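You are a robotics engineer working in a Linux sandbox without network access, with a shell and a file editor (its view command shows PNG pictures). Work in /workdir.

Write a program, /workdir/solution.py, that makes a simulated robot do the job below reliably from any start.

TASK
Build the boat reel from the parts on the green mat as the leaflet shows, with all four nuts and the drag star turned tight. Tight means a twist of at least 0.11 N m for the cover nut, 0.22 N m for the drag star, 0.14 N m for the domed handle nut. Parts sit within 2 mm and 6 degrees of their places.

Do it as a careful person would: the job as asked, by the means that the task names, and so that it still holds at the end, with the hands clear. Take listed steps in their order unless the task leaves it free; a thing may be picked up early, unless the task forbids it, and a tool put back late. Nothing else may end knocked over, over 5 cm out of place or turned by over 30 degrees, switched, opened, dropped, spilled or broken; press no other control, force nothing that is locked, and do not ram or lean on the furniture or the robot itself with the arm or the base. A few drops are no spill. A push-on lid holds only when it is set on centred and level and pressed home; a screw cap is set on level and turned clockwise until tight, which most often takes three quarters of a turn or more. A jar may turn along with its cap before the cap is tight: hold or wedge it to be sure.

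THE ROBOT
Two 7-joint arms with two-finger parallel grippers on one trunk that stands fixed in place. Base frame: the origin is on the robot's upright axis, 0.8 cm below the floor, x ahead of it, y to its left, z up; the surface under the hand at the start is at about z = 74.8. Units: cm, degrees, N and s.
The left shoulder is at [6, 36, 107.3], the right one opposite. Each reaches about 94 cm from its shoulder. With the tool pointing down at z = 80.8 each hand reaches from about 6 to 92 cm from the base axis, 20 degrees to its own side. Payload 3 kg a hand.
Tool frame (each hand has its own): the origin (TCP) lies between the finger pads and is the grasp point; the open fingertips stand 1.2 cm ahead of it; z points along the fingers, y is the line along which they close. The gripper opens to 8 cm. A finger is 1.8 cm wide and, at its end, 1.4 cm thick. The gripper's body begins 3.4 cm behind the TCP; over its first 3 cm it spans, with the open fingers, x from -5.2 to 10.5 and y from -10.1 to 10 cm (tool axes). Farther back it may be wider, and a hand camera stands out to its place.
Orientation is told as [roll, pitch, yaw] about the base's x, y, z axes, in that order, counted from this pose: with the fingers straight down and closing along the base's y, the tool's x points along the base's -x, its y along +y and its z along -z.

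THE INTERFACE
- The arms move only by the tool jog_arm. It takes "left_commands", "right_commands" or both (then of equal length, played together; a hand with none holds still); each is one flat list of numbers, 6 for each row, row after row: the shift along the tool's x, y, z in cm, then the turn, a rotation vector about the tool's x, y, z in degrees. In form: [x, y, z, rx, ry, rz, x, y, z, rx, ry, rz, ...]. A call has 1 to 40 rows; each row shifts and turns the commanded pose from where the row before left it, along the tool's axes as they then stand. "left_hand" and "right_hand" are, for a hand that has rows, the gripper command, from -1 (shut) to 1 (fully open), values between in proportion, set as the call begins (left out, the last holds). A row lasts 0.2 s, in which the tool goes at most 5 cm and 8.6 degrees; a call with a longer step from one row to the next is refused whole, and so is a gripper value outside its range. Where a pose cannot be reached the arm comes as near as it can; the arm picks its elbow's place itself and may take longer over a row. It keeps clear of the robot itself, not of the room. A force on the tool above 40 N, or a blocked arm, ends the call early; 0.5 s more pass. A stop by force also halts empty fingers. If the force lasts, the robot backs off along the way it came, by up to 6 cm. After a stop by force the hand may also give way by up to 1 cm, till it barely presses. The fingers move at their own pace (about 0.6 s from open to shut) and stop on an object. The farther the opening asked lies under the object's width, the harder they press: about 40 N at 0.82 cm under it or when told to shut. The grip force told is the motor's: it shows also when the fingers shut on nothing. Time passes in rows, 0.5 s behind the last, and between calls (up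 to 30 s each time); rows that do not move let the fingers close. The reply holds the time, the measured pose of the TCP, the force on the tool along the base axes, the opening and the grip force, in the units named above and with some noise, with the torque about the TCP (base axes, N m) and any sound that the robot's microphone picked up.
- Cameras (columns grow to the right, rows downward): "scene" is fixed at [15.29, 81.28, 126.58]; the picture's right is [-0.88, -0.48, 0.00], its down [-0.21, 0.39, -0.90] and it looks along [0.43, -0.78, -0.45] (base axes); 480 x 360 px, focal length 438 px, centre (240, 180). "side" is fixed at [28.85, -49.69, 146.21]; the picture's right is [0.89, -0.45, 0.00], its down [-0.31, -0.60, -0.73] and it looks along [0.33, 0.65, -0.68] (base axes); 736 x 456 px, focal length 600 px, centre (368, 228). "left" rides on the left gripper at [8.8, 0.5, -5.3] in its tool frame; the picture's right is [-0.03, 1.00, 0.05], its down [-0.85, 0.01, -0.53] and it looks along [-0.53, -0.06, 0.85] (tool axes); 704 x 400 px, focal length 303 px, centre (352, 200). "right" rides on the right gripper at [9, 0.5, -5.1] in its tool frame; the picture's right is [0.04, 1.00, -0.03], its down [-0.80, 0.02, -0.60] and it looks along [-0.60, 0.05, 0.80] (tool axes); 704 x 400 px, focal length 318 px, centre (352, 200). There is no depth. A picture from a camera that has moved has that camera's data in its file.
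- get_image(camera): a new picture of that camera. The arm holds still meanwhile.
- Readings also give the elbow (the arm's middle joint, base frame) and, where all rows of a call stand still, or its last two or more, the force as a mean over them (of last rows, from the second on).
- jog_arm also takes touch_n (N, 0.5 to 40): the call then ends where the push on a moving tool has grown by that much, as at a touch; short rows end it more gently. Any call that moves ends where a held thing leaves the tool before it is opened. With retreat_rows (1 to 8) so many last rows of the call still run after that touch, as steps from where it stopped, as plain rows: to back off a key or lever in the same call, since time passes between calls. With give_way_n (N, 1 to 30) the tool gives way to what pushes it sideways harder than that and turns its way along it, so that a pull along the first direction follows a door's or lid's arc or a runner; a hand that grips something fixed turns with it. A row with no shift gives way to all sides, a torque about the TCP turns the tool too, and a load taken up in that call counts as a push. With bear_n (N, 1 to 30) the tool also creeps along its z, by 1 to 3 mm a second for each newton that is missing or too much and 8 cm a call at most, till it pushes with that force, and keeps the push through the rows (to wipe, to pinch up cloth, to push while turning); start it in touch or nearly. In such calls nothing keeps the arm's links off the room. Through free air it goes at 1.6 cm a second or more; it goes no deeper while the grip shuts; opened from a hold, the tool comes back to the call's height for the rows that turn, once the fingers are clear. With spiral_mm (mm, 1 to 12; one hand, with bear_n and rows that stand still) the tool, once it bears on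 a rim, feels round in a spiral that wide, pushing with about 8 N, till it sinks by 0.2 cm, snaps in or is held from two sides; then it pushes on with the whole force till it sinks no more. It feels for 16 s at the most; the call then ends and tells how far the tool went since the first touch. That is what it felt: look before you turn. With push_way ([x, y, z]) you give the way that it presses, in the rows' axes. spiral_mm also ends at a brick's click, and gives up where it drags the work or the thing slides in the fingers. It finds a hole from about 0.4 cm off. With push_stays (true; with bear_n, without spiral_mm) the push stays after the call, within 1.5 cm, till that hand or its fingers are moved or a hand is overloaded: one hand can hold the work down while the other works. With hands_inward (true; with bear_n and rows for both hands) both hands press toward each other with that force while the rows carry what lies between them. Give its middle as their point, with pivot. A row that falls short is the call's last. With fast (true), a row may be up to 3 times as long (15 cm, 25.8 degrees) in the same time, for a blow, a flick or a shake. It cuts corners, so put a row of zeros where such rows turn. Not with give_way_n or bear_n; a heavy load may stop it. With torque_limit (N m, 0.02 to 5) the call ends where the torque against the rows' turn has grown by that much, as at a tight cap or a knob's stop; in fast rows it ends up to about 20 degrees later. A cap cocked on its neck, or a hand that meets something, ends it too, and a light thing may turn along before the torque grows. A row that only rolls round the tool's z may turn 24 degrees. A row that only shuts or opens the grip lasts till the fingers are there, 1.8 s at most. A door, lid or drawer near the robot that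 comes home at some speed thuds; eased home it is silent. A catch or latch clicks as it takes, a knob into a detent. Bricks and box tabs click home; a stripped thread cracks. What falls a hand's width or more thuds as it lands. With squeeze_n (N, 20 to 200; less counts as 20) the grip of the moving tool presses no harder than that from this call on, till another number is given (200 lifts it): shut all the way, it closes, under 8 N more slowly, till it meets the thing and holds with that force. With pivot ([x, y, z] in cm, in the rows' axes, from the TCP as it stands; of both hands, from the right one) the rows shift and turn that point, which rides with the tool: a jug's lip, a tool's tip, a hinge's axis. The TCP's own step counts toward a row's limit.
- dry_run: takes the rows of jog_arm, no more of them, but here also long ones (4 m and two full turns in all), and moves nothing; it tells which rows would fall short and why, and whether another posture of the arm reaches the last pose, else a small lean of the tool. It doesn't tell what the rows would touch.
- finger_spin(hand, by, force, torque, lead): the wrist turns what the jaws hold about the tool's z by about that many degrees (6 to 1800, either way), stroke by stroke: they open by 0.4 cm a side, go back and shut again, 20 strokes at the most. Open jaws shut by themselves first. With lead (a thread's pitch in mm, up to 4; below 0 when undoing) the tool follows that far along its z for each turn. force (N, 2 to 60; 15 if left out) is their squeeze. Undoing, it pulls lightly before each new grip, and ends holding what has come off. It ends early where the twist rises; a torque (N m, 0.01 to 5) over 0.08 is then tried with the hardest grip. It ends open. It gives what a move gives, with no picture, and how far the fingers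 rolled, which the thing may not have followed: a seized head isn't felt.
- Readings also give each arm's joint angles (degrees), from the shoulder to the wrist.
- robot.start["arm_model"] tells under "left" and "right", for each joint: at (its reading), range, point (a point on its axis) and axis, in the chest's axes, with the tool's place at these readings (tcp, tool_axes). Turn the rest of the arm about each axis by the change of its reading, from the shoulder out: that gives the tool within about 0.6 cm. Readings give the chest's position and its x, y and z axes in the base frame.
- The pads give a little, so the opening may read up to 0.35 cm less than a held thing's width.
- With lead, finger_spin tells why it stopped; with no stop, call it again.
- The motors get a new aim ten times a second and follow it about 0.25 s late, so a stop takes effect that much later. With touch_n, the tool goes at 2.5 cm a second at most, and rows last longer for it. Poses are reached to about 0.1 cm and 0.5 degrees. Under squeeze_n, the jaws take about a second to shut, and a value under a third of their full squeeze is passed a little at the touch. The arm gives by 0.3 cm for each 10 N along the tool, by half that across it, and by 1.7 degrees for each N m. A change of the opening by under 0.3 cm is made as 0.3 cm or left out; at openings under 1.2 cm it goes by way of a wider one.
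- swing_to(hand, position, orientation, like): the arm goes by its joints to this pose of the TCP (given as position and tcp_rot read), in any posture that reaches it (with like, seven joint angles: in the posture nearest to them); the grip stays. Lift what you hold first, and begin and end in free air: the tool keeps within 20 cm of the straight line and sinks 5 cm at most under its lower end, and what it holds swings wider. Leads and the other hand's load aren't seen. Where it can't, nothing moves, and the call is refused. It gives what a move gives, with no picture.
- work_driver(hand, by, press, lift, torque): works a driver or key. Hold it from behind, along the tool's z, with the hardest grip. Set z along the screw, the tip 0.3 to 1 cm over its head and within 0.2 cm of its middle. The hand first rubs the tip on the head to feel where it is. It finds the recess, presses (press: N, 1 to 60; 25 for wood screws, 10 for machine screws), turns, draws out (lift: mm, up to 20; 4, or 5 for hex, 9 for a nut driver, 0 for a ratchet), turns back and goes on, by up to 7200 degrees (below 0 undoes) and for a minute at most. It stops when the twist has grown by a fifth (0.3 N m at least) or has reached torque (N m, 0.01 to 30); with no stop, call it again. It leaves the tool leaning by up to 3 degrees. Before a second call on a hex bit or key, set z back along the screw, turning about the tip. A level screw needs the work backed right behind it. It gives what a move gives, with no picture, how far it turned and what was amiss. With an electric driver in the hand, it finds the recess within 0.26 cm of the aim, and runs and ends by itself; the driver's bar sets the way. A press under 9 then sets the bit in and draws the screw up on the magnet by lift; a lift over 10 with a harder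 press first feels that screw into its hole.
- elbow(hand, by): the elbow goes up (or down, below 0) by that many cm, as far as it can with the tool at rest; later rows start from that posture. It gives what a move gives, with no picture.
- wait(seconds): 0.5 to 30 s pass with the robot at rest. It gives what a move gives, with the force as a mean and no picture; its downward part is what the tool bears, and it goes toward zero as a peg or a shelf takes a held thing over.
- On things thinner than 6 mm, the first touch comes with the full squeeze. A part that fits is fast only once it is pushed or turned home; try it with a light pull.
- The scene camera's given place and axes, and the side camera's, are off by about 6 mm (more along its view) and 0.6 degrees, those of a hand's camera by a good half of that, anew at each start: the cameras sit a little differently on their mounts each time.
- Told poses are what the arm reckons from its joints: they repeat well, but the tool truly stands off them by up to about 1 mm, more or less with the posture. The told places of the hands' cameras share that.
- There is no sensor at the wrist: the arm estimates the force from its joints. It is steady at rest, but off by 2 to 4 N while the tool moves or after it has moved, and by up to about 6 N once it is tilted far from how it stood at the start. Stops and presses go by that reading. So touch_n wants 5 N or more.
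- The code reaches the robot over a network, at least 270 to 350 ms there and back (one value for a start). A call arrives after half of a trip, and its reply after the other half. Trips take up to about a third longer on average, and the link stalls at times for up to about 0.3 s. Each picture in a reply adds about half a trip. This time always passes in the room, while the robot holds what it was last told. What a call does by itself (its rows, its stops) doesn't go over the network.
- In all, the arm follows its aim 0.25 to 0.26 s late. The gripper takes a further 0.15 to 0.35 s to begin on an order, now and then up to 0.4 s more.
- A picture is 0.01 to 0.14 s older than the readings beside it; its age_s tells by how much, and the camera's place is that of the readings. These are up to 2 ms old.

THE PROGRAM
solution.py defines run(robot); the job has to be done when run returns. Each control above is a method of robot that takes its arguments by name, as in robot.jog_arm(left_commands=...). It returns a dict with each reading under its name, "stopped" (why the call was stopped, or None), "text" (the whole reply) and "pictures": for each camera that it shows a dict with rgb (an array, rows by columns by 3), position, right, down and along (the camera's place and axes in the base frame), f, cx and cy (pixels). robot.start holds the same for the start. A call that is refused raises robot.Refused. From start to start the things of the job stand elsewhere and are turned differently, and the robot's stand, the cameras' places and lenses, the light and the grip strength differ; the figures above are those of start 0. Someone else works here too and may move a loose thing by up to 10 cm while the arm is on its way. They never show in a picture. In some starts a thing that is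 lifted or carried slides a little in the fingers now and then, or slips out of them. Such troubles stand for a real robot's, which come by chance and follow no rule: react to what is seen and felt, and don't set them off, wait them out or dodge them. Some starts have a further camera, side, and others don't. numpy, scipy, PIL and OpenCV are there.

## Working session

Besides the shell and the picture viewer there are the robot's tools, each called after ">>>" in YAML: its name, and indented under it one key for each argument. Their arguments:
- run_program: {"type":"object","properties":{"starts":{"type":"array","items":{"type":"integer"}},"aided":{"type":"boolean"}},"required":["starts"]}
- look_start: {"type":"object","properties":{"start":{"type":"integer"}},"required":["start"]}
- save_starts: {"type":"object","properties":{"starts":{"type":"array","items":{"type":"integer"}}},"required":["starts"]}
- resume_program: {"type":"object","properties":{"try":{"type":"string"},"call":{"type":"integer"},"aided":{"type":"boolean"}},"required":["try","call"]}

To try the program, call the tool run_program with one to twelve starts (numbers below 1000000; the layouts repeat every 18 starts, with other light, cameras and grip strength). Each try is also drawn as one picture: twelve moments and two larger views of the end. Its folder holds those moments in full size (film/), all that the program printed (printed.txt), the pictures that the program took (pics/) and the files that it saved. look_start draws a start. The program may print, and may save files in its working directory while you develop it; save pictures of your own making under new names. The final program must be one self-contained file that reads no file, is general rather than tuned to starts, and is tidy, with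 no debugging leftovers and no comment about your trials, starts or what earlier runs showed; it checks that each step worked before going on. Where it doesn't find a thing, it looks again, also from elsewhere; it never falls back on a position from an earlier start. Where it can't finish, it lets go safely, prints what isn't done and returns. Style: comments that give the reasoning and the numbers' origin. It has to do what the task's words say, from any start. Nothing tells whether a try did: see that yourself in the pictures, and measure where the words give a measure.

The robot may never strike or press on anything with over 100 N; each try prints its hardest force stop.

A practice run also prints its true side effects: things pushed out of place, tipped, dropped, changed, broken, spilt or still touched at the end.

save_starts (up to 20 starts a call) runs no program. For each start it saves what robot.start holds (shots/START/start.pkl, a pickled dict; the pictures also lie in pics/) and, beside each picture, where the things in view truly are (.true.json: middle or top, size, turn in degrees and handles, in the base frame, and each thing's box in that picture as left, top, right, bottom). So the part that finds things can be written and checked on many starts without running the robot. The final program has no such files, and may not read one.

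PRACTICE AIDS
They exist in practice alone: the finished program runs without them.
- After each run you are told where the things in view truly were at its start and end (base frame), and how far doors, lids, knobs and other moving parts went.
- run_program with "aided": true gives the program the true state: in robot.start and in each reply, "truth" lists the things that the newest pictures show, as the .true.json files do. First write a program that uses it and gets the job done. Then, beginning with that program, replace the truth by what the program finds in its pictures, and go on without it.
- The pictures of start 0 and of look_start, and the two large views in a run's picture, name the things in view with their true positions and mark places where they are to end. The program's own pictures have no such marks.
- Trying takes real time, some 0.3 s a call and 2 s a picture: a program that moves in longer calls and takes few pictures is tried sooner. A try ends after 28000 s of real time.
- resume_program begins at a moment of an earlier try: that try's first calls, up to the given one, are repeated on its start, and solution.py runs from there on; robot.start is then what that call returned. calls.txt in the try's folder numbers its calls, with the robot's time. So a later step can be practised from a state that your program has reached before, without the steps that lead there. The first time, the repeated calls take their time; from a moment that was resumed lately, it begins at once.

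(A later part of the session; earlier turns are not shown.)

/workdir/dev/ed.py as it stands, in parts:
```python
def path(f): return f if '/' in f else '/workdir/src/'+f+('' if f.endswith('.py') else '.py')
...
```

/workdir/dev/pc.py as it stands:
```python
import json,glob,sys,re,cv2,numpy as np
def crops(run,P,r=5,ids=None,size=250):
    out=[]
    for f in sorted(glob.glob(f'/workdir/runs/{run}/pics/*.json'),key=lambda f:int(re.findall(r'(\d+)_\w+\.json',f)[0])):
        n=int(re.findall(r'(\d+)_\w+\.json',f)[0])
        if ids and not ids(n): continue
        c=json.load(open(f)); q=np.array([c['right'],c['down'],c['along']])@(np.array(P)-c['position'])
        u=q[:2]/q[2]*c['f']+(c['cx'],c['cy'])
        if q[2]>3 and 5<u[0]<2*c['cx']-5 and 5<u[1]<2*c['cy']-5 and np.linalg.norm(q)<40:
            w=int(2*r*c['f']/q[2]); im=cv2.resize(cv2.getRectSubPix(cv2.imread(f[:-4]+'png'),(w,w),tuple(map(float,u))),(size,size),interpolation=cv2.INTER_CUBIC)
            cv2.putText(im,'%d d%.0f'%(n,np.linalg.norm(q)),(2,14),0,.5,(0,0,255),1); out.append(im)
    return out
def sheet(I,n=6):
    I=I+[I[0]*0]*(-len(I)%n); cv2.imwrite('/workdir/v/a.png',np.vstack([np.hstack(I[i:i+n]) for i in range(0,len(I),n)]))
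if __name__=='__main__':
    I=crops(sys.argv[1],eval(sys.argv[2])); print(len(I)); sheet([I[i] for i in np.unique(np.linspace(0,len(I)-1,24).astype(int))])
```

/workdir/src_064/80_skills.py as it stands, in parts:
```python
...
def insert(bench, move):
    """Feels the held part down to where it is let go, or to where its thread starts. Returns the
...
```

```bash
cd /workdir/dev; (python3 rp.py 064_start198 > /tmp/rp198.txt 2>&1 &); cat ../src/37_finding.py ../src/50_bench.py
```

```text
# ---------------------------------------------------------------- finding things on the table

def balance(camera, views, frame):
    """Sets the camera's white from the stand's grey base and the mat round it, and notes the mat's own hue."""
    base = frame.point([(x, y, 0.52) for x in np.arange(-5, 7, 0.5) for y in (-5.6, 5.6)])
    mat = frame.pose([heading(angle) * r for angle in range(0, 360, 6) for r in (10, 12, 14)])
    camera.white = np.zeros(3)
    grey, green = (np.median(np.vstack([view.tints(view.visible(points, [frame])) for view in views]), axis=0)
                   for points in (base, mat))
    camera.white = np.array([*grey[:2], green[2]])
    usual, spread = np.array(COLOURS['mat'])
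    camera.colours['mat'] = usual + np.clip(green - grey - usual, -0.2, 0.2) * (1, 1, 0), spread


class Ground:
    """A map of the table: where the bare green mat was seen, how far each place is off the mat, what has
    changed since the first survey, and how high the neighbours' things stand, round the places measured."""
    CELL, HALF = 0.25, 55

    def __init__(self, frame, views):
        self.corner, self.level = frame.pose.p[:2] - self.HALF, frame.pose.p[2]
        self.points = raster([*self.corner, self.level], 2 * self.HALF, self.CELL)
        self.green = np.zeros(self.points.shape[:2], np.float32)
        self.changed, self.heights, self.measured = np.zeros_like(self.green), np.zeros_like(self.green), []
        self.before = [(view.pose.p, self.shades(view)) for view in views]
        self.update(views)
        mat = np.argwhere((self.room > 0.6) & (norm(self.points - frame.pose.p) < 42))[:, ::-1].astype(np.int32)
        if len(mat) * self.CELL ** 2 < 300:
            raise Failed('the green mat was not found')
        corners = cv2.boxPoints(cv2.minAreaRect(mat))
        self.off_mat = self.outside(corners)
        self.off_side = self.outside(np.vstack([corners, corners - 20 / self.CELL * frame.pose.R[:2, 0]]))

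    def outside(self, corners):
        """How far each place lies outside the hull of these cells; below 0 within it."""
        inside = cv2.fillConvexPoly(np.zeros(self.green.shape, np.uint8),
                                    cv2.convexHull(np.rint(corners).astype(np.int32)), 1)
        return ((ndimage.distance_transform_edt(1 - inside) - ndimage.distance_transform_edt(inside))
                * self.CELL).astype(np.float32)

    def update(self, views):
        """Each place gets the share of the views that see it green; those from straight above count most."""
        total, green = np.full_like(self.green, 1e-3), self.green * 1e-3
        for view in views:
            weight = view.shows(self.points) * np.exp(-(norm(self.points[..., :2] - view.pose.p[:2]) / 13) ** 2)
            total += weight
            green += weight * (view.unlike(self.points, 'mat') < 3)
        self.green = green / total
        self.room = (ndimage.distance_transform_edt(self.green > 0.4) * self.CELL).astype(np.float32)

    def shades(self, view):
        """The logarithm of each place's brightness, where the view shows it."""
        grey = sample(view.smooth, view.project(self.points)).mean(2)
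        return np.where(view.shows(self.points), np.log((grey + 15) / 128), np.nan).astype(np.float16)

    def compare(self, views):
        """Notes where the views differ from the first ones that were taken from the same places."""
        total, changed = np.full_like(self.green, 0.5), np.zeros_like(self.green)
        for view, (eye, before) in itertools.product(views, self.before):
            if norm(view.pose.p - eye) < 2:
                # What has changed alike over 6 cm is the exposure or a shadow.
                now = self.shades(view).astype(np.float32)
                now -= np.nanmedian(now - before)
                light = cv2.medianBlur(np.clip(128.5 + 200 * np.nan_to_num(now - before), 0, 255).astype(np.uint8), 25)
                now -= (light - 128.0) / 200
                shifts = itertools.product((-1, 0, 1), repeat=2)  # the two may lie a cell apart
                steps = np.array([now - np.roll(before, shift, (0, 1)) for shift in shifts])
                step = np.maximum(steps.min(0), -steps.max(0))
                total += np.isfinite(step)
                changed += step > 0.06
        self.changed = changed / total * (self.off_mat < 25)

    def measure(self, views, middle, known):
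        """Enters the heights of what stands off the mat round that place, but for the known bodies."""
        points = surface_points(views, middle)
        x, y = np.clip(np.rint((points[:, :2] - self.corner) / self.CELL).astype(int), 0, len(self.heights) - 1).T
        np.maximum.at(self.heights, (y, x), points[:, 2] - self.level)
        self.heights *= (self.off_mat > 0) & ~ndimage.binary_dilation(self.under(known), iterations=4)
        self.measured.append(middle)

    def clash(self, points):
        """How deep, all told, the points come into the room of half a centimetre round a neighbour's thing."""
        tops = sample(cv2.dilate(self.heights, np.ones((5, 5))), (points[:, :2] - self.corner) / self.CELL)
        return np.maximum(self.level + tops + 0.5 - points[:, 2], 0)[tops > 1.5].sum()

    def has_changed(self, point):
        return sample(self.changed, ((point + grid(1, 0.25))[:, :2] - self.corner) / self.CELL).mean() > 0.1

    def beyond(self, points):
        """How far the points are outside the mat's edge; below 0 on it."""
        return sample(self.off_mat, (points[..., :2] - self.corner) / self.CELL)

    def beside(self, points):
        """How far the points are beside the mat or behind it, where other things stand. Before it, the table ends."""
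        return sample(self.off_side, (points[..., :2] - self.corner) / self.CELL)

    def free(self, points):
        """How far the points are from the nearest place that is not bare mat."""
        return sample(self.room, (points[..., :2] - self.corner) / self.CELL)

    def under(self, bodies, eye=1e6 * UP):
        """Which places lie under these bodies or right beside them, as seen from that eye."""
        mask = np.zeros(self.green.shape, np.uint8)
        for body in bodies:
            rays = body.skin - eye
            places = (eye + rays * (self.level - eye[2]) / rays[:, 2:])[:, :2]
            hull = cv2.convexHull(np.rint((places - self.corner) / self.CELL).astype(np.int32))
            cv2.fillConvexPoly(mask, hull, 1)
            cv2.polylines(mask, [hull], True, 1, 3)
        return mask > 0

    def blot_out(self, bodies, boards):
        """Paints these bodies over in the first views, so that their going is no change. The paint is that of the
        nearest bare table or board: on the mat, its colour tells what covers it."""
        mat = ndimage.binary_dilation((self.off_mat < 0) & ~self.under(boards), iterations=4)
        for eye, before in self.before:
            blots = ndimage.binary_dilation(self.under(bodies) | self.under(bodies, eye))
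            before[blots] = before[tuple(ndimage.distance_transform_edt(blots | mat, return_indices=True)[1])][blots]

    def spots(self, radius, known, boards):
        """Places where something of about that size, and not a known body, covers the mat, or has
        turned up on a board or off the mat; the likeliest first."""
        covered = ((1 - self.green) * np.maximum((self.off_mat < 0) & ~self.under(boards), self.changed)
                   * ~self.under(known))
        width = 0.6 * radius / self.CELL
        blob = cv2.GaussianBlur(covered, (0, 0), width) - 1.5 * cv2.GaussianBlur(covered, (0, 0), 2.5 * width)
        peaks = (blob >= cv2.dilate(blob, np.ones((7, 7)))) & (blob > 0.1)
        return self.points[peaks][np.argsort(-blob[peaks])]


def surface_points(views, middle):
    """Points on whatever stands round that place on the table: along each line of sight of the
    first view, the height at which the other views clearly agree best with it."""
    eye, heights = views[0].pose.p, np.arange(-0.5, 14, 0.25)
    table = raster(middle - (18, 18, 0), 36, 0.12)
    slant = (eye - table) / (eye[2] - middle[2])

    def detail(view, points):
        shade = np.log(sample(view.smooth, view.project(points)) + 15)
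        return shade - cv2.blur(shade, (15, 15))

    first, costs = detail(views[0], table), []
    for points in (table + height * slant for height in heights):
        unlike = [np.where(view.shows(points), cv2.blur(norm(detail(view, points) - first), (7, 7)), np.inf)
                  for view in views[1:]]
        costs.append(np.sort(unlike, 0)[:-1].mean(0))  # one view may be hidden
    costs = np.array(costs)
    best = heights[costs.argmin(0)]
    rival = np.where(abs(heights[:, None, None] - best) > 2, costs, np.inf).min(0)
    sure = (costs.min(0) < 0.78 * rival) & (costs[0] < np.inf) & views[0].shows(table)
    best = ndimage.percentile_filter(best * sure, 20, 5)
    points = (table + best[..., None] * slant)[best > 1.5]
    return points[KDTree(points).query_ball_point(points, 0.7, return_length=True) >= 12]  # lone ones are chance


def raised_points(views, ground):
    """Marks that stand above the table beside the mat, each placed by two views."""
    sift, found, points = cv2.SIFT_create(600), [], [np.zeros((0, 3))]
    for view in views:
        keys, looks = sift.detectAndCompute(cv2.cvtColor(view.rgb, cv2.COLOR_RGB2GRAY), view.clear)
        if len(keys) > 2:
            found.append((view.pose.p, view.rays([key.pt for key in keys]), looks))
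    for (a, rays_a, looks_a), (b, rays_b, looks_b) in itertools.combinations(found, 2):
        pairs = [(m.queryIdx, m.trainIdx) for m, second in cv2.BFMatcher().knnMatch(looks_a, looks_b, k=2)
                 if m.distance < 0.75 * second.distance]
        if pairs:
            u, v = rays_a[[i for i, _ in pairs]], rays_b[[j for _, j in pairs]]
            across = np.cross(u, v)
            depth = (np.cross(b - a, v) * across).sum(1) / np.maximum(norm(across), 1e-6) ** 2
            meet = (norm(across) > 0.15) & (abs(unit(across) @ (b - a)) < 0.3) & (depth > 8) & (depth < 60)
            points.append((a + u * depth[:, None])[meet])
    points = np.unique(np.round(np.vstack(points), 1), axis=0)
    return points[(points[:, 2] > ground.level + 1.5) & (ground.beyond(points) > 0)]


def find_leaflets(views, ground):
    """The leaflets are printed boards, 42 by 31 cm, that lean back by 31 degrees: planes through many marks."""
    points, boards = raised_points(views, ground), []
    while len(points) >= 15:
        planes = []
        for yaw in range(-45, 46):
            axes = about_z(yaw) @ turn([0, 31, 0])
            depths = np.sort(points @ axes[:, 0])
            counts = np.searchsorted(depths, depths + 0.6) - np.arange(len(depths))
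            planes.append((counts.max(), yaw, depths[counts.argmax()] + 0.3, axes))
        count, _, depth, axes = max(planes)
        if count < 15:
            break
        local = points @ axes
        low, high = np.percentile(local[abs(local[:, 0] - depth) < 0.3], [2, 98], axis=0)
        foot = axes @ (depth, 0, (ground.level - depth * axes[2, 0]) / axes[2, 2])
        margin = max(5, 42 - (high - low)[1])  # what was not seen of it may be at either end
        board = Body(Shape([Block((0, low[1] - margin, 0), (3, high[1] + margin, 33))]), Pose(foot, axes))
        edge = board.point(spaced((0, low[1], 0), (0, high[1], 0), 1))
        if ground.beyond(edge).min() > -1.5 and min((high - low)[1:]) > 5:
            boards.append(board)
        points = points[abs(local[:, 0] - depth) > 2]
    return boards


def nearest_views(views, points, others, most=3):
    """The nearest views that show nearly all of the points."""
    views = sorted(views, key=lambda view: norm(view.pose.p - points[0]))
    return list(itertools.islice((view for view in views
                                  if len(view.visible(points, others)) > 0.7 * len(points)), most))


def find_boards(views, frame, a, b):
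    """The board whose pegs are at these two places, as a list of one; empty if there is none."""
    origin = [*(a + b)[:2] / 2, frame.pose.p[2]]
    views = nearest_views(views, np.array([origin, a, b]), [frame]) or views
    boards = [refine(Body(BOARD, Pose(origin, about_z(azimuth(way))), frame.scale), views, [frame],
                     spin=3, reaches=(5, 3, 2))
              for way in (a - b, b - a)]
    debug('boards', [round(match(board, views, [frame]), 2) for board in boards])  #DBG
    return [board for board in boards if match(board, views, [frame]) > 0.5]


def side_match(body, view, others):
    """Seen from the side, the rims alone would fit any straight edge; so here the edges along the part's
    axis count as much as those across it."""
    uv, normal = view.trace(body, body.edges(view, others))
    across = abs(normal @ unit(view.project(body.point(UP)) - view.project(body.pose.p))) > 0.7
    scores = view.agreement(uv, normal, 1.0)
    return np.mean([scores[some].sum() / (some.sum() + 2) for some in (across, ~across)])


def ribbed(kind, body, view):
    """Near 1 if fine ribs run along the part's axis on the side that faces the camera; near 0 on a plain face."""
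    (radius, low, high), eye = kind.ribs, body.local(view.pose.p)
    side = body.point([[heading(azimuth(eye) + angle) * radius + z * UP for angle in range(-48, 49, 4)]
                       for z in np.linspace(low + 0.15, high - 0.15, 7)])
    ripple = np.tanh(np.diff(sample(view.rgb, view.project(side)).mean(2), 2, axis=1) / 6)
    return (ripple.mean(0) ** 2).mean() / ((ripple ** 2).mean() + 0.1) * view.shows(side).mean()


def likeness(kind, body, views, others):
    """How well the body's edges and colour fit: about 0.8 where the part is, under 0.4 elsewhere."""
    sideways = 30 < body.pose.tilt < 150
    edges = np.mean([side_match(body, view, others) for view in views]) if sideways else match(body, views, others)
    if kind.ribs and 80 < body.pose.tilt < 100:  # the ribs blur its rims
        edges += 0.4 * np.mean([ribbed(kind, body, view) for view in views]) - 0.05
    if body.shape is kind.fallen:  # its sides are darker than its top, and mirror the mat; the bearing's are steel
        colour = 'gold' if kind.colour == 'gold' else 'steel'
        unlike = np.concatenate([view.unlike(view.visible(body.skin, others), colour, [2, 2, 9]) for view in views])
    else:
        unlike = np.concatenate([view.unlike(view.visible(body.point(kind.paint), [body, *others]), kind.colour)
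                                 for view in views])
    off_colour = np.percentile(unlike, 35) if len(unlike) > 5 else 0
    sharpness = 0.7 if kind is RATCHET else 1.0  # its teeth are too fine for the pixels
    return edges / sharpness - np.clip(0.08 * (off_colour - 2.5), 0, 0.5)


def evidence(kind, body, views, others):
    """How much of the pictures' edges the part explains in this pose, less what it wrongly foretells. Unlike
    the likeness, this tells whether a nut stands on its foot or on its head."""
< truncated lines 257-306 >
...e])
        if views:
            bodies = [Body(kind.shape, Pose(mark - R @ kind.mark * scale, R), scale) for R in turns]
            finds.append(examined(kind, scan(bodies, views, grid(0.3, 0.1))[1], views, others, 3))
            if finds[-1][0] > 0.6:  # the seeds for other heights of the same thing lie close by
                seeds = [seed for seed in seeds if norm(seed[1] - mark) > 1.5]
    return finds


def resting(kind, shape, tilts, spot, scale):
    """The part at these tilts, turned every way, with its lowest point at the spot's height."""
    bodies = []
    for tilt in tilts:
        ways = np.linspace(0, 360, int(1 + (24 + 4 * kind.radius) * math.sin(math.radians(tilt))), endpoint=False)
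        for way, spin in itertools.product(ways, kind.turns(min(30, (kind.period or 6) / 6, 70 / kind.radius))):
            body = Body(shape, Pose(R=about_z(way) @ turn([tilt, 0, 0]) @ spin), scale)
            if not 80 < tilt < 100 or abs(body.pose.R[2, 0]) < 0.01:  # on its side, the handle lies along the table
                bodies.append(body.at(body.pose.moved(spot - (*body.middle[:2], body.skin[:, 2].min()))))
    return bodies


def tilted_finds(kind, spot, views, frame, others, thorough=False):
    """(likeness, body) of the part near the spot: standing or leaning, and in each of its fallen poses. A thorough
    search also tries the poses in between, in which a wide part may be propped up by something; for a small part
    it follows up each way of lying on its own, as a strong edge close by outweighs it in the rough search."""
    views, finds = nearest_views(views, spot + grid(1, 1, [1]), [frame, *others], 4), []
    reach, lean = 0.7 + 0.5 * kind.radius, 0 if kind.small else 10
    poses = [(kind.shape, [0] if kind.small else (0, 20, 40))] + [(kind.fallen, [tilt]) for tilt in kind.falls]
    if thorough and kind.falls and not kind.small:
        poses += [(kind.fallen, tilts) for tilts in [(140, 160, 180)] + [(60, 75), (105, 120)] * (not kind.flat)]
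    for shape, tilts in poses if views else ():
        groups = {}
        for body in resting(kind, kind.striped if kind.ribs and tilts == [90] else shape, tilts, spot, frame.scale):
            way = azimuth(body.pose.R[:, 2]) % 180 // 30 if thorough and kind.small else 0
            groups.setdefault(way, []).append(body)
        for bodies in groups.values():
            pose = scan(bodies, views, grid(reach, reach / 9, (0, 0.5, 1.1)), others, 1.5)[1].pose
            body = scan([Body(shape, pose, frame.scale)], views, grid(0.45, 0.07), others)[1]
            rough = [fitted(kind, body, views, others, 0.3, lean, reaches=(5, 4))]
            if kind in (SPOOL, NUT, CAP) and 50 < tilts[0] < 130:  # lying, these look much the same from both ends
                rough.append(rough[0].at(rough[0].pose * about(kind.waist * frame.scale * UP, [180, 0, 0])))
            finds += [examined(kind, body, views, others, lean) for body in rough]
    return finds


# ---------------------------------------------------------------- the bench

REEL = 5.2  # the radius of the reel's plates


class Bench:
    """What is known to stand on the table, and moves that keep clear of it."""

    def __init__(self, robot):
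        self.robot = robot
        self.arms = [Arm(robot, 'left'), Arm(robot, 'right')]
        self.active = None
        self.frame = None
        self.ground = None
        self.wide_views = []  # the pictures in which the frame was first looked for
        self.first_views = []  # the pictures that the cameras were calibrated from
        self.leaflets = []
        self.boards = []
        self.parts = kit()
        self.fallen = set()  # the kinds of which a part has slipped from the fingers
        self.misses = []  # places where a part was thought to be, and was not
        self.move = None  # the Move under way

    @property
    def level(self):
        return self.frame.pose.p[2]

    @property
    def deck(self):
        """The height of the reel's topmost wide face, in the frame's axes; at first that is the side plate."""
        return max([2.3] + [p.seat[2] + p.kind.mark[2] for p in self.parts if p.done and p.kind.radii[0] > 3])

    def other(self, arm):
        return self.arms[arm is self.arms[0]]

    def bodies(self, but=()):
        return [self.frame, *self.leaflets, *(p.body for p in self.parts if p.body and p not in but)]

    def gap(self, points, but=()):
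        """The least distance from the points to anything known on the table."""
        return min(body.gap(points) for body in self.bodies(but) + self.boards)

    def wrist_gap(self, arm, tool):
        """The room round the arm's last link, and under the wrist, which comes low when the hand points away from
        the robot. That is taken for a slab, 10 cm thick and 22 cm wide, that reaches 12 cm back from joint 6."""
        wrist, bend, _ = arm.posture(tool)
        half = 6 + 4.5 * (bend < 25)  # a nearly straight wrist swings that far aside with a small shift of the elbow
        ahead = unit(wrist - arm.shoulder)
        aside = unit(np.cross(UP, ahead))
        points = np.vstack([body.skin for body in self.bodies() if body not in self.leaflets])
        flange = min(solid.distance(tool.inverse()(points[points[:, 2] > self.level + 2.5])).min() for solid in FLANGE)
        points = (points - wrist) @ np.array([ahead, aside, np.cross(ahead, aside)]).T
        slab = norm(points - np.clip(points, (-12, -half, 0), (0, half, 0))).min()
        return min(flange + 0.5, slab - 5, wrist[2] - self.level - BOARD.bound.z1 - 5)

    def is_free(self, arm, tool, margin):
        """Whether the hand can pass this pose at speed."""
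        points = tool(np.vstack([HOUSING[::3], finger_points(arm.opening)[::4],
                                 *([arm.load.skin] if arm.load else [])]))
        if self.ground:
            # A loose part may have been moved anywhere on the mat. Beside it stand the neighbours' things.
            beside = self.ground.beside(points)
            loose = max([BOARD.bound.z1] + [p.kind.height * p.body.scale for p in self.parts if p.body and not p.done])
            floor = np.where(beside > 1, np.minimum(11 + beside, 24), loose)
            for part in self.parts if arm.load is None else ():
                # It may jut out from the reel.
                if part.body is None and part.kind in self.fallen and not part.kind.small:
                    near = norm(self.frame.local(points)[:, :2]) < REEL + part.kind.radius
                    floor = np.maximum(floor, near * (part.entry + part.kind.height - 1))
        else:
            # Nothing on the mat is taller than the frame; the leaflet leans away from 16 cm behind that.
            floor = np.clip((self.frame.local(points)[:, 0] - 16) / math.tan(math.radians(31)), 11.5, 27)
        return ((points[:, 2] - floor).min() > self.level + margin
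                and self.gap(points) > margin and self.wrist_gap(arm, tool) > margin)

    def route(self, arm, goal):
        """The lowest free way to the goal: straight, or up, across and down."""
        start, stops = arm.aim, []
        # A part that slips comes to less harm the lower and gentler it is carried, so it is raised only near its goal.
        for rise, share in itertools.product(np.arange(0, goal.p[2] - start.p[2] - 2) if arm.load else (),
                                             (1, 0.6, 0.4, 0.2)):
            low = Pose(start.p + share * (goal.p - start.p) * (1, 1, 0) + rise * UP, goal.R)
            if self.is_free(arm, low, 1.6):
                stops.append([start, start.moved(rise * UP), low, low.moved((goal.p - low.p) * UP), goal])
        stops.append([start, goal])
        for z in np.arange(min(start.p[2], goal.p[2]) + 2, self.level + 36, 2.0):
            stops.append([start] + [end.moved(UP * (z - end.p[2])) for end in (start, goal) if z > end.p[2]] + [goal])
        # Where the way would stretch or fold the arm too far, pass a pose in mid reach.
        way = unit(unit((start.p - arm.shoulder) * (1, 1, 0)) + unit((goal.p - arm.shoulder) * (1, 1, 0)))
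        roll = (arm.posture(start)[2] + arm.posture(goal)[2]) / 2
        for height, rise, fall in itertools.product((17, 28), (0, 5, 10, 20), (0, 5, 10, 20)):
            middle = Pose([*(arm.shoulder + 55 * way)[:2], self.level + height],
                          tool_axes(azimuth(way) + arm.side * roll))
            stops.append([start, start.moved(rise * UP), middle, goal.moved(fall * UP), goal])
        for corners in stops:
            legs = [arm.between(a, b, 2.0 if arm.load else 4.0) for a, b in zip(corners, corners[1:])]
            if not all(arm.spare(pose) > min(0, arm.spare(start) - 0.1) for leg in legs for pose in leg):
                continue
            # Straight up from the start and down to the goal was checked when these were chosen.
            across = [pose for a, b in zip(corners, corners[1:]) if norm((a.p - b.p)[:2]) + norm(a.R - b.R).sum() > 0.01
                      for pose in [a] + arm.between(a, b, 2.0)]
            if all(self.is_free(arm, pose, 1.6) for pose in across):
                return [pose for leg in legs for pose in leg + leg[-1:]]
        return None

    def travel(self, arm, goal):
        for _ in range(3):
            poses = self.route(arm, goal)
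            if poses is None:
                break
            arrived = arm.follow(poses, rest=1)
            arm.check_load()
            arm.lift_elbow()
            if arrived:
                return
        raise Failed(f'the {arm.name} hand found no way')

    def park(self, arm):
        way = arm.side * 35
        self.travel(arm, Pose([*(arm.shoulder + 42 * heading(way))[:2], self.level + 34], tool_axes(way)))

    def use(self, arm):
        """Parks the other arm out to its own side, and calibrates this one's camera at first use."""
        if arm is not self.active:
            self.park(self.other(arm))
            self.active = arm
        if arm.frame is None:
            self.calibrate(arm)
        for part in self.parts:
            if part.done:
                part.body = part.body.at(arm.frame.pose * self.frame.pose.inverse() * part.body.pose)
        self.frame = arm.frame

    def locate_frame(self):
        """Looks from where the hands start, and if need be from high above the table's middle."""
        level = 74.0  # the surface's told height is 74.8, give or take a centimetre or two
        self.wide_views = [arm.look() for arm in self.arms]
        found = [find_frame(view, level) for view in self.wide_views]
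        for x, arm in itertools.product((58, 46, 68), self.arms):
            if max(score for score, _ in found) > 0.5:
                break
            arm.go(Pose((x, 18 * arm.side, level + 36), tool_axes(0, 20)), rest=1)
            self.wide_views.append(arm.look())
            found.append(find_frame(self.wide_views[-1], level))
        score, frame = max(found, key=lambda f: f[0])
        if score < 0.5:
            raise Failed('the frame was not found')
        self.frame = frame

    def overhead(self, arm, eyes, spot=None):
        """Tool poses, all turned alike, that put the camera at these places looking down, or as
        much nearer to the shoulder, or higher, as the reach and the things on the table demand.
        If a spot is given, it stays in view."""
        way, now = azimuth(eyes[0] - arm.shoulder), arm.posture(arm.aim)[2]
        rolls = sorted((-180, -135, -90, -45, 0, 45, 90), key=lambda roll: abs(roll - now) + roll % 180)
        shifts = [0 * UP] + [far * off for far in range(2, 24, 2) for off in (-heading(way), UP - heading(way) / 2)]
        for shift, tilt, roll in itertools.product(shifts, (32, 22, 10), rolls):
            axes = tool_axes(way + arm.side * roll, tilt)
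            poses = [Pose(eye + shift - axes @ arm.camera.mount.p, axes) for eye in eyes]
            if spot is not None and not all(arm.camera.would_show(pose, spot) for pose in poses):
                continue
            if (all(arm.spare(pose) > 1 and self.is_free(arm, pose, 2.0) for pose in poses)
                    and self.route(arm, poses[0])):
                return poses
        return []

    def calibrate(self, arm):
        """Takes pictures of the frame from five places, each with another opening of the fingers."""
        ahead = unit((self.frame.pose.p - arm.shoulder) * (1, 1, 0))
        axes = np.array([ahead, np.cross(UP, ahead), UP])
        eyes = self.frame.pose.p + np.array([(0, 0, 36), (-2, 10, 27), (4, 0, 26), (-2, -10, 27), (-5, 0, 24)]) @ axes
        views = []
        for pose, opening in zip(self.overhead(arm, eyes), (0.5, 2.0, 4.0, 6.0, 8.0)):
            self.travel(arm, pose)
            arm.grip(opening)
            views.append(arm.look())
        if not views:
            raise Failed(f'the {arm.name} camera cannot be brought over the frame')
        self.frame = arm.frame = calibrated(arm.camera, views, self.frame)
        balance(arm.camera, views, arm.frame)
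        self.first_views += views

    def look_down(self, eyes, spot=None):
        """Pictures from above these places, each taken by the arm whose shoulder is nearer."""
        views = []
        for arm in sorted(self.arms, key=lambda arm: arm is not self.active):
            for eye in eyes:
                if arm is min(self.arms, key=lambda arm: norm(eye - arm.shoulder)):
                    self.use(arm)
                    for pose in self.overhead(arm, [eye], spot):
                        self.travel(arm, pose)
                        views.append(arm.look())
        return views

    def look_beside(self, body):
        """If the hand will overhang a neighbour's place at this body, measures what stands there."""
        aside = self.frame.pose.R[:, 1] * np.sign(self.frame.local(body.middle)[1])
        spot = np.array([*body.middle[:2], self.level]) + 4 * aside
        if self.ground.beside(spot) < 1 or any(norm(spot - old) < 6 for old in self.ground.measured):
            return
        arm, views = min(self.arms, key=lambda arm: norm(spot - arm.shoulder)), []
        self.use(arm)
        eye = spot + 36 * UP
        for pose in self.overhead(arm, [eye] + [eye + 4.5 * heading(way) for way in (45, 135, 225, 315)]):
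            self.travel(arm, pose)
            if not views:
                arm.grip(1.5)  # thus the fingers hide least
            views.append(arm.look())
        if views:
            self.ground.measure(views, spot, [part.body for part in self.parts if part.body] + self.boards)

    def survey(self):
        """Pictures of the whole mat, from a ring of places round the frame."""
        self.use(self.active or self.arms[0])
        ring = [(10, 0), (10, 22), (-3, 22), (-16, 22), (-16, 0), (-16, -22), (-3, -22), (10, -22)]
        views = self.look_down([self.frame.pose([x, y, 26]) for x, y in ring])
        if self.other(self.active).frame is None:
            self.use(self.other(self.active))
        return views
```

```bash
cd /workdir/dev; cat ../src/60_parts.py ../src/35_search.py
```

```text
# ---------------------------------------------------------------- the parts and their places

SEAT_YAWS = {BRIDGE: [0], COVER: [0], HANDLE: [-90, 90]}  # the handle's slot fits the flats of the shaft
SEATED = 0.3  # heights are known to about 0.15 cm, and what could stop a part short is at least 0.4 cm higher


class Part:
    """One part of the kit. seat: its place in the frame's axes. entry: the height in those axes at
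    which its foot first meets what guides it."""

    def __init__(self, kind, at, z, entry, thread=None):
        self.kind, self.seat, self.entry, self.thread = kind, np.array([*at, z]), entry, thread
        self.body = None  # where it is; None while that is not known, or while it is held
        self.inspected = None  # the body as a close look last showed it
        self.last_seen = None
        self.searches = 0  # how often it has been searched for in vain
        self.margin = 0.12  # the room that the hand's model has to keep at it
        self.blocked = []  # tool poses that met something unknown on the way down to it, or got no hold of it
        self.done = False

    def release(self, tips):
        """The height to which the hand lowers it. Over the drive shaft the palm would meet the shaft's tip
        with the fingertips at 10.4, so a ring is let go well down the shaft and slides the rest."""
        if self.thread:
            return self.thread.start
        return max(self.seat[2], 10.95 - tips) if tuple(self.seat[:2]) == SHAFT else self.seat[2]

    def come_nearer(self):
        """Lets the hand, which comes down by feel, come nearer to other things."""
        self.margin = max(self.margin - 0.15, -0.2)

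    def out_of_reach(self):
        """Has it looked for anew, and tried with less room."""
        if self.body:
            self.body, self.last_seen = None, self.body.pose.p
            self.come_nearer()

    def pose_on(self, frame, yaw, z):
        return Pose(frame.point([*self.seat[:2], z]), frame.pose.R @ about_z(yaw))

    def seated(self, frame, yaw):
        return Body(self.kind.shape, self.pose_on(frame, yaw, self.seat[2]), frame.scale)


class Thread:
    """start: height at which it takes. pitch in cm. torque: the twist that counts as tight, in N m."""

    def __init__(self, start, pitch, torque):
        self.start, self.pitch, self.torque = start, pitch, torque


def kit():
    """The parts in the leaflet's order. Each seat's height is the sum of what lies under it."""
    middle, post_tips, shaft_tip = (0, 0), 11.5, 15.0
    return [Part(BEARING, middle, 2.35, 2.72), Part(SPOOL, middle, 2.55, 3.35), Part(BRIDGE, middle, 7.6, post_tips),
            Part(RATCHET, SHAFT, 8.0, shaft_tip), Part(PINION, middle, 8.0, 9.65), Part(GEAR, SHAFT, 8.4, shaft_tip),
            Part(DISC, SHAFT, 9.4, shaft_tip), Part(PLATE, SHAFT, 9.6, shaft_tip), Part(COVER, middle, 8.0, shaft_tip),
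            *(Part(NUT, post, 10.6, post_tips, Thread(11.1, 0.08, 0.11)) for post in POSTS),
            Part(SLEEVE, SHAFT, 10.5, shaft_tip), Part(STAR, SHAFT, 12.2, shaft_tip, Thread(12.65, 0.1, 0.22)),
            Part(HANDLE, SHAFT, 13.4, shaft_tip), Part(CAP, SHAFT, 14.0, shaft_tip, Thread(14.5, 0.08, 0.14))]


def levelled(body):
    """A fitted lean of a few degrees is noise."""
    axis = body.pose.R[:, 2]
    return (body if 10 < body.pose.tilt < 170
            else body.at(Pose(body.pose.p, swing(axis, np.sign(axis[2]) * UP) @ body.pose.R)))


def place_under(bench, body):
    """The place from which the search for a part's pose looks 1.1 cm up: the table, unless it lies on the reel."""
    foot = body.skin[:, 2].min()
    return np.array([*body.middle[:2], bench.level if foot < bench.level + 2.1 else foot - 0.5])


def floating(bench, body):
    """Up to 0.3 for a fit that rests neither on the table nor on the reel, which makes it less likely."""
    foot, on_reel = body.skin[:, 2].min(), norm(bench.frame.local(body.middle)[:2]) < REEL
    return np.clip(abs(foot - bench.level - on_reel * bench.deck * bench.frame.scale) - 0.25, 0, 0.3)


def is_new(bench, part, point):
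    """Whether a thing seen at that point can be the part. What has lain off the mat all along is a neighbour's."""
    return ((bench.ground.beyond(point) < (2 if part.kind in bench.fallen else 9) or bench.ground.has_changed(point))
            and all(body.gap(point[None]) > 0.05 and norm((body.middle - point)[:2]) > 0.7
                    for body in bench.bodies([part])))


def ranked(bench, part, finds):
    """The (likeness, body) that can be the part, the likeliest first: those on the mat, as the neighbours' kits have
    parts that look much the same, and not where it has been looked for in vain."""
    finds = [(score - 0.1 * sum(norm((body.middle - miss)[:2]) < 1.5 for miss in bench.misses), body)
             for score, body in finds if is_new(bench, part, body.middle)]
    return sorted(finds, key=lambda find: 0.02 * np.clip(bench.ground.beyond(find[1].middle), 0, 9) - find[0])


def find_parts(bench, views, least=0.5):
    """Looks in the views for each part whose place is not known. Returns the doubtful finds of each kind."""
    plans = [Plan(view, bench.level + 1.2, view.pose.p, 22, 0.09) for view in views]

    def missing():
        return {part.kind: part for part in bench.parts[::-1] if part.body is None}

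    def standing(kind):
        # The two flat rings come on pegs 2 cm high; a small part may lie on something 1 cm thick.
        feet = [0, 1, 2] if kind in (RATCHET, DISC) else [0, 1] if kind.radius < 3 else [0.1]
        return level_finds(kind, feet + [bench.deck] * (kind in bench.fallen), plans, bench.frame, bench.bodies())

    def accept(finds, least):
        while True:
            best = [(score - 0.02 * np.clip(bench.ground.beyond(body.middle), 0, 9), part, body)
                    for kind, part in missing().items()
                    for score, body in ranked(bench, part, finds.get(kind, [])) if score > least]
            if not best:
                return
            score, part, body = max(best, key=lambda find: find[0])
            debug('found', part.kind, score, body)  #DBG
            part.body = levelled(body)

    accept({kind: standing(kind) for kind in missing() if kind not in bench.fallen}, 0.6)
    doubtful = {}
    for kind, part in missing().items():  # what is left may be half hidden, lean on something, or have fallen over
        finds = ranked(bench, part, standing(kind))
        spots = [place_under(bench, body) for _, body in finds[:2 if kind.radius > 2 else 4]]
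        spots += [spot for spot in bench.ground.spots(kind.radius, bench.bodies(), bench.boards)
                  if all(norm(spot - old) > 0.7 for old in spots)][:(3 if kind.radius > 2 else 5) + 3 * part.searches]
        for spot in spots:
            finds += tilted_finds(kind, spot, views, bench.frame, bench.bodies())
        debug('candidates', kind, finds)  #DBG
        doubtful[kind] = [(score - 0.3 * floating(bench, body), body) for score, body in finds]
    accept(doubtful, least)
    return doubtful


def take_stock(bench):
    """Maps the table and finds all loose parts afresh. Returns the doubtful finds."""
    views, first = bench.survey(), bench.ground is None
    if first:
        bench.ground = Ground(bench.frame, views + bench.first_views)
        seen = views + bench.first_views + bench.wide_views
        eyes = [bench.frame.pose([14, y, 34]) for y in (12, 4, -4, -12)]
        bench.leaflets = find_leaflets(seen, bench.ground) or find_leaflets(seen + bench.look_down(eyes), bench.ground)
        views += bench.first_views[1::7]  # two of them show what stands close to the frame
        bench.first_views = bench.wide_views = []
    else:
        bench.ground.update(views)
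        bench.ground.compare(views)
    for part in bench.parts:
        if not part.done:
            part.body = None
    doubtful = find_parts(bench, views)
    rings = [part.body for part in bench.parts if part.kind in (RATCHET, DISC)]
    if all(rings) and not bench.boards:
        bench.boards = find_boards(views, bench.frame, *(ring.pose.p for ring in rings))
    if first:
        bench.ground.blot_out([part.body for part in bench.parts if part.body], bench.boards)
    return doubtful


def over_place(bench, part, frame, views):
    """Fits the part on its seat or above it. Returns its likeness, its height over the seat and its body."""
    kind, others = part.kind, bench.bodies([part])
    seated = [part.seated(frame, yaw) for yaw in SEAT_YAWS.get(kind, range(0, kind.period or 1, 3))]
    body = scan(seated, views, np.outer(np.arange(-0.2, part.entry - part.seat[2], 0.05), UP), others)[1]
    body = refine(body, views, others, lean=3, spin=kind.spin)
    found = likeness(kind, body, views, others), frame.local(body.pose.p)[2] - part.seat[2], body
    debug('placed', part, views, found)  #DBG
    return found


def round_the_reel(bench):
    """Pictures of the reel from three sides."""
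    return bench.look_down([bench.frame.point([0, 0, 27]) + 8 * heading(way) for way in (70, 180, 290)])


def at_its_place(bench, part, views):
    """The best of over_place in each of the views."""
    riders = [p.body for p in bench.parts if p.done]
    found = [over_place(bench, part, refine(bench.frame, [view], spin=1, riders=riders), [view]) for view in views]
    return max(found, key=lambda f: f[0], default=(0.0, 0.0, None))


def look_round(bench, spot, height):
    return bench.look_down([spot + height * UP + 7 * heading(way) for way in (60, 180, 300)], spot)


def inspect(bench, part, spot):
    """Looks for the part at one spot, from close by and from three sides. Only such pictures tell it for sure
    from other things, and whether it stands on its foot or on its head."""
    kind, others, finds = part.kind, bench.bodies([part]), []
    views = look_round(bench, spot, min(13.5 + 2.7 * kind.radius, 24))
    searches = [(spot, False), (spot, True)]
    if kind is HANDLE and bench.ground.beyond(spot) > -2:  # it may be hooked over the table's edge
        searches.append((spot - 2.2 * UP, True))
    for place, thorough in searches:
        if all(score < 0.55 for _, score, _ in finds):
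            for score, body in tilted_finds(kind, place, views, bench.frame, others, thorough):
                weight = max(score, 0) ** 0.3 * (0.95 if body.pose.tilt > 10 else 1) * (1 - 0.4 * floating(bench, body))
                finds.append((weight * evidence(kind, body, views, others), score, body))
    debug('lies', kind, views, finds)  #DBG
    if finds:
        _, score, body = max(finds, key=lambda find: find[0])
        sure = score > 0.48 - 0.04 * part.searches and is_new(bench, part, body.middle)
        part.body = part.inspected = levelled(body) if sure else None
    if part.body is None:
        bench.misses.append(spot)


def look_nearby(bench, part):
    if part.last_seen is None:
        return []
    views = look_round(bench, np.array([*part.last_seen[:2], bench.level]), 23)
    bench.ground.update(views)
    return find_parts(bench, views, 0.6).get(part.kind, [])


def look_on_reel(bench, part):
    """It may have fallen right into its place, on top of the reel, or on the stand's base."""
    if part.kind not in bench.fallen:
        return []
    views, finds = round_the_reel(bench), []
    score, rise, body = at_its_place(bench, part, views)
    if score > (0.58 if part.kind is PLATE else 0.45):  # the drag disc under the plate's place has much its size
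        part.body = part.inspected = body
        part.done = rise < SEATED and not part.thread
    elif part.searches or part.last_seen is None or norm(bench.frame.local(part.last_seen)[:2]) < 10:
        for spot in grid(6.5, 1.25 + part.kind.radius):
            spot = bench.frame.point(spot + UP * (bench.deck if norm(spot) < REEL else 0.3))
            finds += tilted_finds(part.kind, spot, views, bench.frame, bench.bodies())
    debug('candidates', part.kind, finds)  #DBG
    return finds


def look_all_over(bench, part):
    return take_stock(bench).get(part.kind, [])


def search_for(bench, part):
    """Looks for a part round the place where it was last seen, on the reel, over the whole mat, and
    at last wherever something unknown lies."""
    for look, least in ((look_nearby, 0.4), (look_on_reel, 0.35), (look_all_over, 0.25)):
        finds = look(bench, part)
        spots = [place_under(bench, body) for score, body in ranked(bench, part, finds) if score > least][:3]
        if look is look_all_over:
            unknown = list(bench.ground.spots(part.kind.radius, bench.bodies(), bench.boards))
            spots += unknown[:2 + part.searches]
        for i, spot in enumerate(spots):
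            if part.body is None and all(norm(spot - other) > 0.7 + 0.5 * part.kind.radius for other in spots[:i]):
                inspect(bench, part, spot)
        if part.body:
            return
    part.searches += 1
    raise Failed('it was not found')


def refine(body, views, others=(), rise=0.0, lean=0.0, spin=0.0, swivel=0.0, grow=0.0, reaches=(3, 2, 1.5), riders=()):
    """Fits the body to the views. It may always shift sideways; rise (cm), lean, spin about its axis and swivel about
    the vertical (degrees) and grow (share of its size) say how far it may change in those ways. Riders move with it."""
    spread = np.array([1.0, 1.0, rise, lean, lean, spin, swivel, grow])
    free = spread > 0

    def changed(x):
        y = np.zeros(8)
        y[free] = x
        R = about_z(y[6]) @ body.pose.R @ turn(y[3:6])
        return Body(body.shape, Pose(body.pose.p + y[:3], R), body.scale * (1 + y[7]))

    def scene(x):
        trial = changed(x)
        group = [trial] + [rider.at(trial.pose * body.pose.inverse() * rider.pose) for rider in riders]
        return [(view, one, [*others, *(rest for rest in group if rest is not one)]) for view in views for one in group]

    return changed(adjust(scene, spread[free], reaches)[0])


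def grid(reach, step, heights=(0,)):
    """Shifts on a level square grid."""
    line = np.arange(-int(reach / step), int(reach / step) + 1) * step
    return np.array(list(itertools.product(line, line, heights)))


def raster(corner, size, cell):
    """The points of a level square as rows and columns."""
    x, y = np.meshgrid(np.arange(0, size, cell), np.arange(0, size, cell))
    return np.dstack([x, y, np.zeros_like(x)]) + corner


def scan(bodies, views, shifts, others=(), blur=1.0):
    """Tries each of the bodies at each shift; returns the best match and the body so placed."""
    best = (-np.inf, bodies[0])
    for body in bodies:
        total, count = np.zeros(len(shifts)), 5
        for view in views:
            rows = body.edges(view, others)
            rows = rows[::len(rows) * len(shifts) // 200000 + 1]
            uv = view.project(body.point(rows[:, :3])[None] + shifts[:, None])
            total += (view.agreement(uv, view.trace(body, rows)[1], blur) * sample(view.clear, uv)).sum(1)
            count += len(rows)
        if total.max() / count > best[0]:
            best = (total.max() / count, body.at(body.pose.moved(shifts[total.argmax()])))
    return best


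class Plan:
    """A view redrawn as seen from straight above. Level circles at any height are circles in it."""

    def __init__(self, view, level, middle, half, cell):
        self.view, self.eye, self.level, self.cell = view, view.pose.p, level, cell
        self.corner = np.array([middle[0] - half, middle[1] - half, level])
        points = raster(self.corner, 2 * half, cell)
        field = edge_field(sample(view.smooth, view.project(points)), 0.6, 0.03)
        self.field = cv2.split(field * view.shows(points)[..., None])

    def circles(self, z, radii, least, most=12):
        """(score, middle) of the places where concentric circles of these radii lie at height z."""
        grown = (self.eye[2] - self.level) / (self.eye[2] - z)
        radii = np.array(radii) * grown / self.cell
        n = int(radii.max()) + 2
        y, x = np.mgrid[-n:n + 1, -n:n + 1]
        rings = [np.maximum(0, 1 - abs(np.hypot(x, y) - r)) for r in radii]
        kernel, angle = np.mean([r / r.sum() for r in rings], axis=0), 2 * np.arctan2(y, x)
        score = (cv2.filter2D(self.field[0], -1, kernel * np.cos(angle), borderType=cv2.BORDER_CONSTANT)
                 + cv2.filter2D(self.field[1], -1, kernel * np.sin(angle), borderType=cv2.BORDER_CONSTANT))
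        peaks = (score >= cv2.dilate(score, np.ones((9, 9)))) & (score > least)
        found = [(score[y, x], self.eye + (self.corner + (x * self.cell, y * self.cell, 0) - self.eye) / grown)
                 for y, x in np.argwhere(peaks)]
        return sorted(found, key=lambda f: -f[0])[:most]


def find_frame(view, level):
    """The reel's frame in one view, as (match, body). Its size stands in for the unknown height."""
    plan = Plan(view, level + 2.4, (65, view.pose.p[1] / 3), 45, 0.15)
    seeds = [(score, middle, scale) for scale in np.arange(0.88, 1.1, 0.02)
             for score, middle in plan.circles(level + 2.4, np.array([5.17, 4.84]) * scale, 0.15, 2)]
    best = (0.0, None)
    for _, middle, scale in sorted(seeds, key=lambda seed: -seed[0])[:6]:
        turned = [Body(FRAME, Pose(middle - 2.4 * scale * UP, about_z(yaw)), scale) for yaw in range(0, 360, 5)]
        body = refine(scan(turned, [view], grid(0, 1))[1], [view], spin=5, grow=0.03)
        best = max(best, (match(body, [view]), body), key=lambda b: b[0])
    return best


def calibrated(camera, views, rough):
    """Sets the camera's correction and returns the frame. The hand's known shifts between the views give
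    the frame's size and the camera's turn; the fingers in the pictures give the camera's place."""
    def scene(x):
        camera.correction = Pose(x[:3], turn(x[3:6]))
        frame = Body(FRAME, Pose(rough.pose.p + x[6:9], about_z(rough.pose.yaw + x[9])), rough.scale + x[10])
        return [(view, frame, ()) for view in views] + fingers

    # The told camera pose is too far off for one edge search, so each thing is first found alone.
    camera.correction = Pose()
    fingers = [(view.with_fingers(), Body(pad_seams(view.opening), view.tool), ()) for view in views]
    shifts = grid(1.2, 0.06, np.arange(-1.2, 1.21, 0.06)) @ views[0].tool.R.T
    shift = shifts[sum(contrasts(view, seams, shifts) for view, seams, _ in fingers).argmax()]
    marks = [np.array([(*post, z) for post in POSTS for z in (2.4, 9)])] * len(views)
    marks += [np.array([(0, y, 0) for y in (-4, 4)])] * len(views)
    alone = [refine(scan([rough], [view], grid(2.0, 0.2, np.arange(-2, 2.1, 0.5)), blur=1.5)[1], [view],
                    rise=1, lean=1, spin=3, grow=0.03, reaches=(5, 3, 2, 1.5)) for view in views]
    alone += [seams.at(seams.pose.moved(shift)) for _, seams, _ in fingers]
    seen = [view.project(body.point(points)) for view, body, points in zip(views * 2, alone, marks)]
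    spread = np.array([0.4] * 3 + [0.5] * 3 + [1, 1, 1, 2, 0.04])

    def misfit(x):
        return np.concatenate([(view.project(body.point(points)) - uv).ravel()
                               for (view, body, _), points, uv in zip(scene(x), marks, seen)] + [x / spread])

    guess = optimize.least_squares(misfit, np.zeros(11), loss='soft_l1').x
    return scene(adjust(scene, spread, (2.5, 1.5, 1.5), guess)[0])[0][1]


def contrasts(view, body, shifts):
    """For each shift of the body, how large a step in brightness, of the right sign, its edges have."""
    rows, image, total = body.edges(view)[::2], np.log(view.smooth + 25), np.zeros(len(shifts))
    for row, normal in zip(rows, view.trace(body, rows)[1]):
        uv = view.project(body.point(row[:3]) + shifts)
        rise = sample(image, uv + 1.5 * normal) - sample(image, uv - 1.5 * normal)
        total += np.clip((rise * row[6] if row[6] else abs(rise)).mean(1), -0.4, 0.4) * sample(view.clear, uv)
    return total
```

```bash
cd /workdir/dev; cat > /tmp/c.py <<'E'
import sys; sys.path.insert(0,'/workdir/dev')
from pc import *
I=crops('064_start198',(61.5,30.6,76),r=4,ids=lambda n:n>150); print(len(I)); sheet(I[:24])
E
python3 /tmp/c.py
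```

```text
37
```

View /workdir/v/a.png

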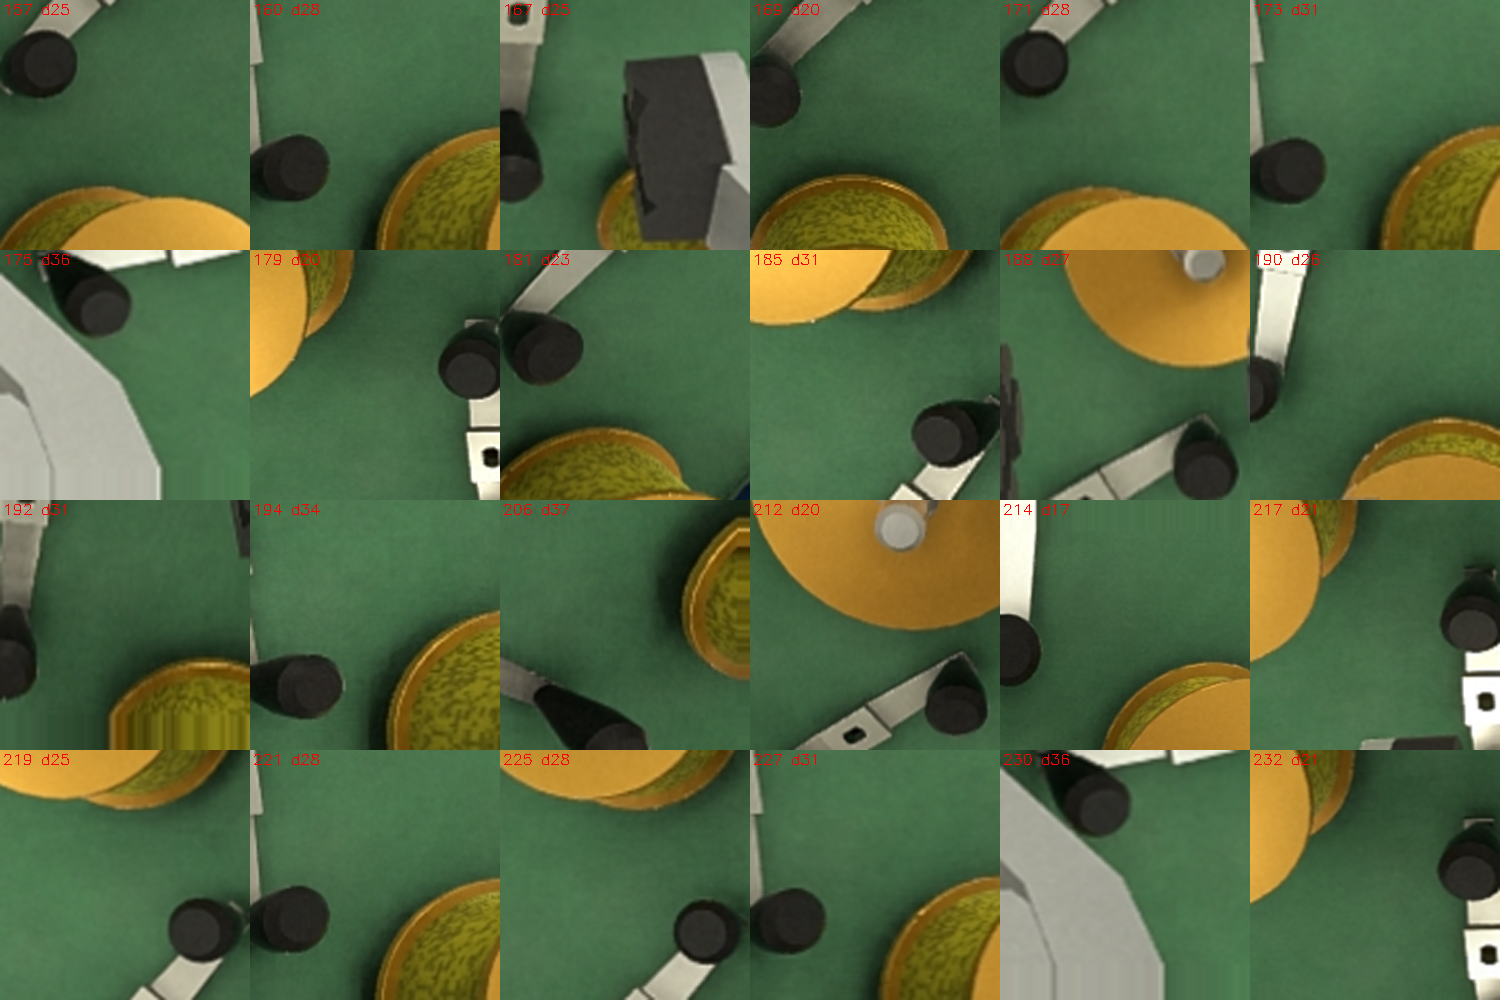

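```bash
cd /workdir/dev; cat > /tmp/c.py <<'E'
import sys; sys.path.insert(0,'/workdir/dev')
from pc import *
I=crops('064_start198',(65.8,17.3,77.8),r=4,ids=lambda n:n in (157,160,171,173,175,179,181,183,219,232,236,238,241,243,254,256,258,261,264,270,272,279,281,283)); print(len(I)); sheet(I[:24])
E
python3 /tmp/c.py; cat /tmp/rp198.txt
```

```text
24
```

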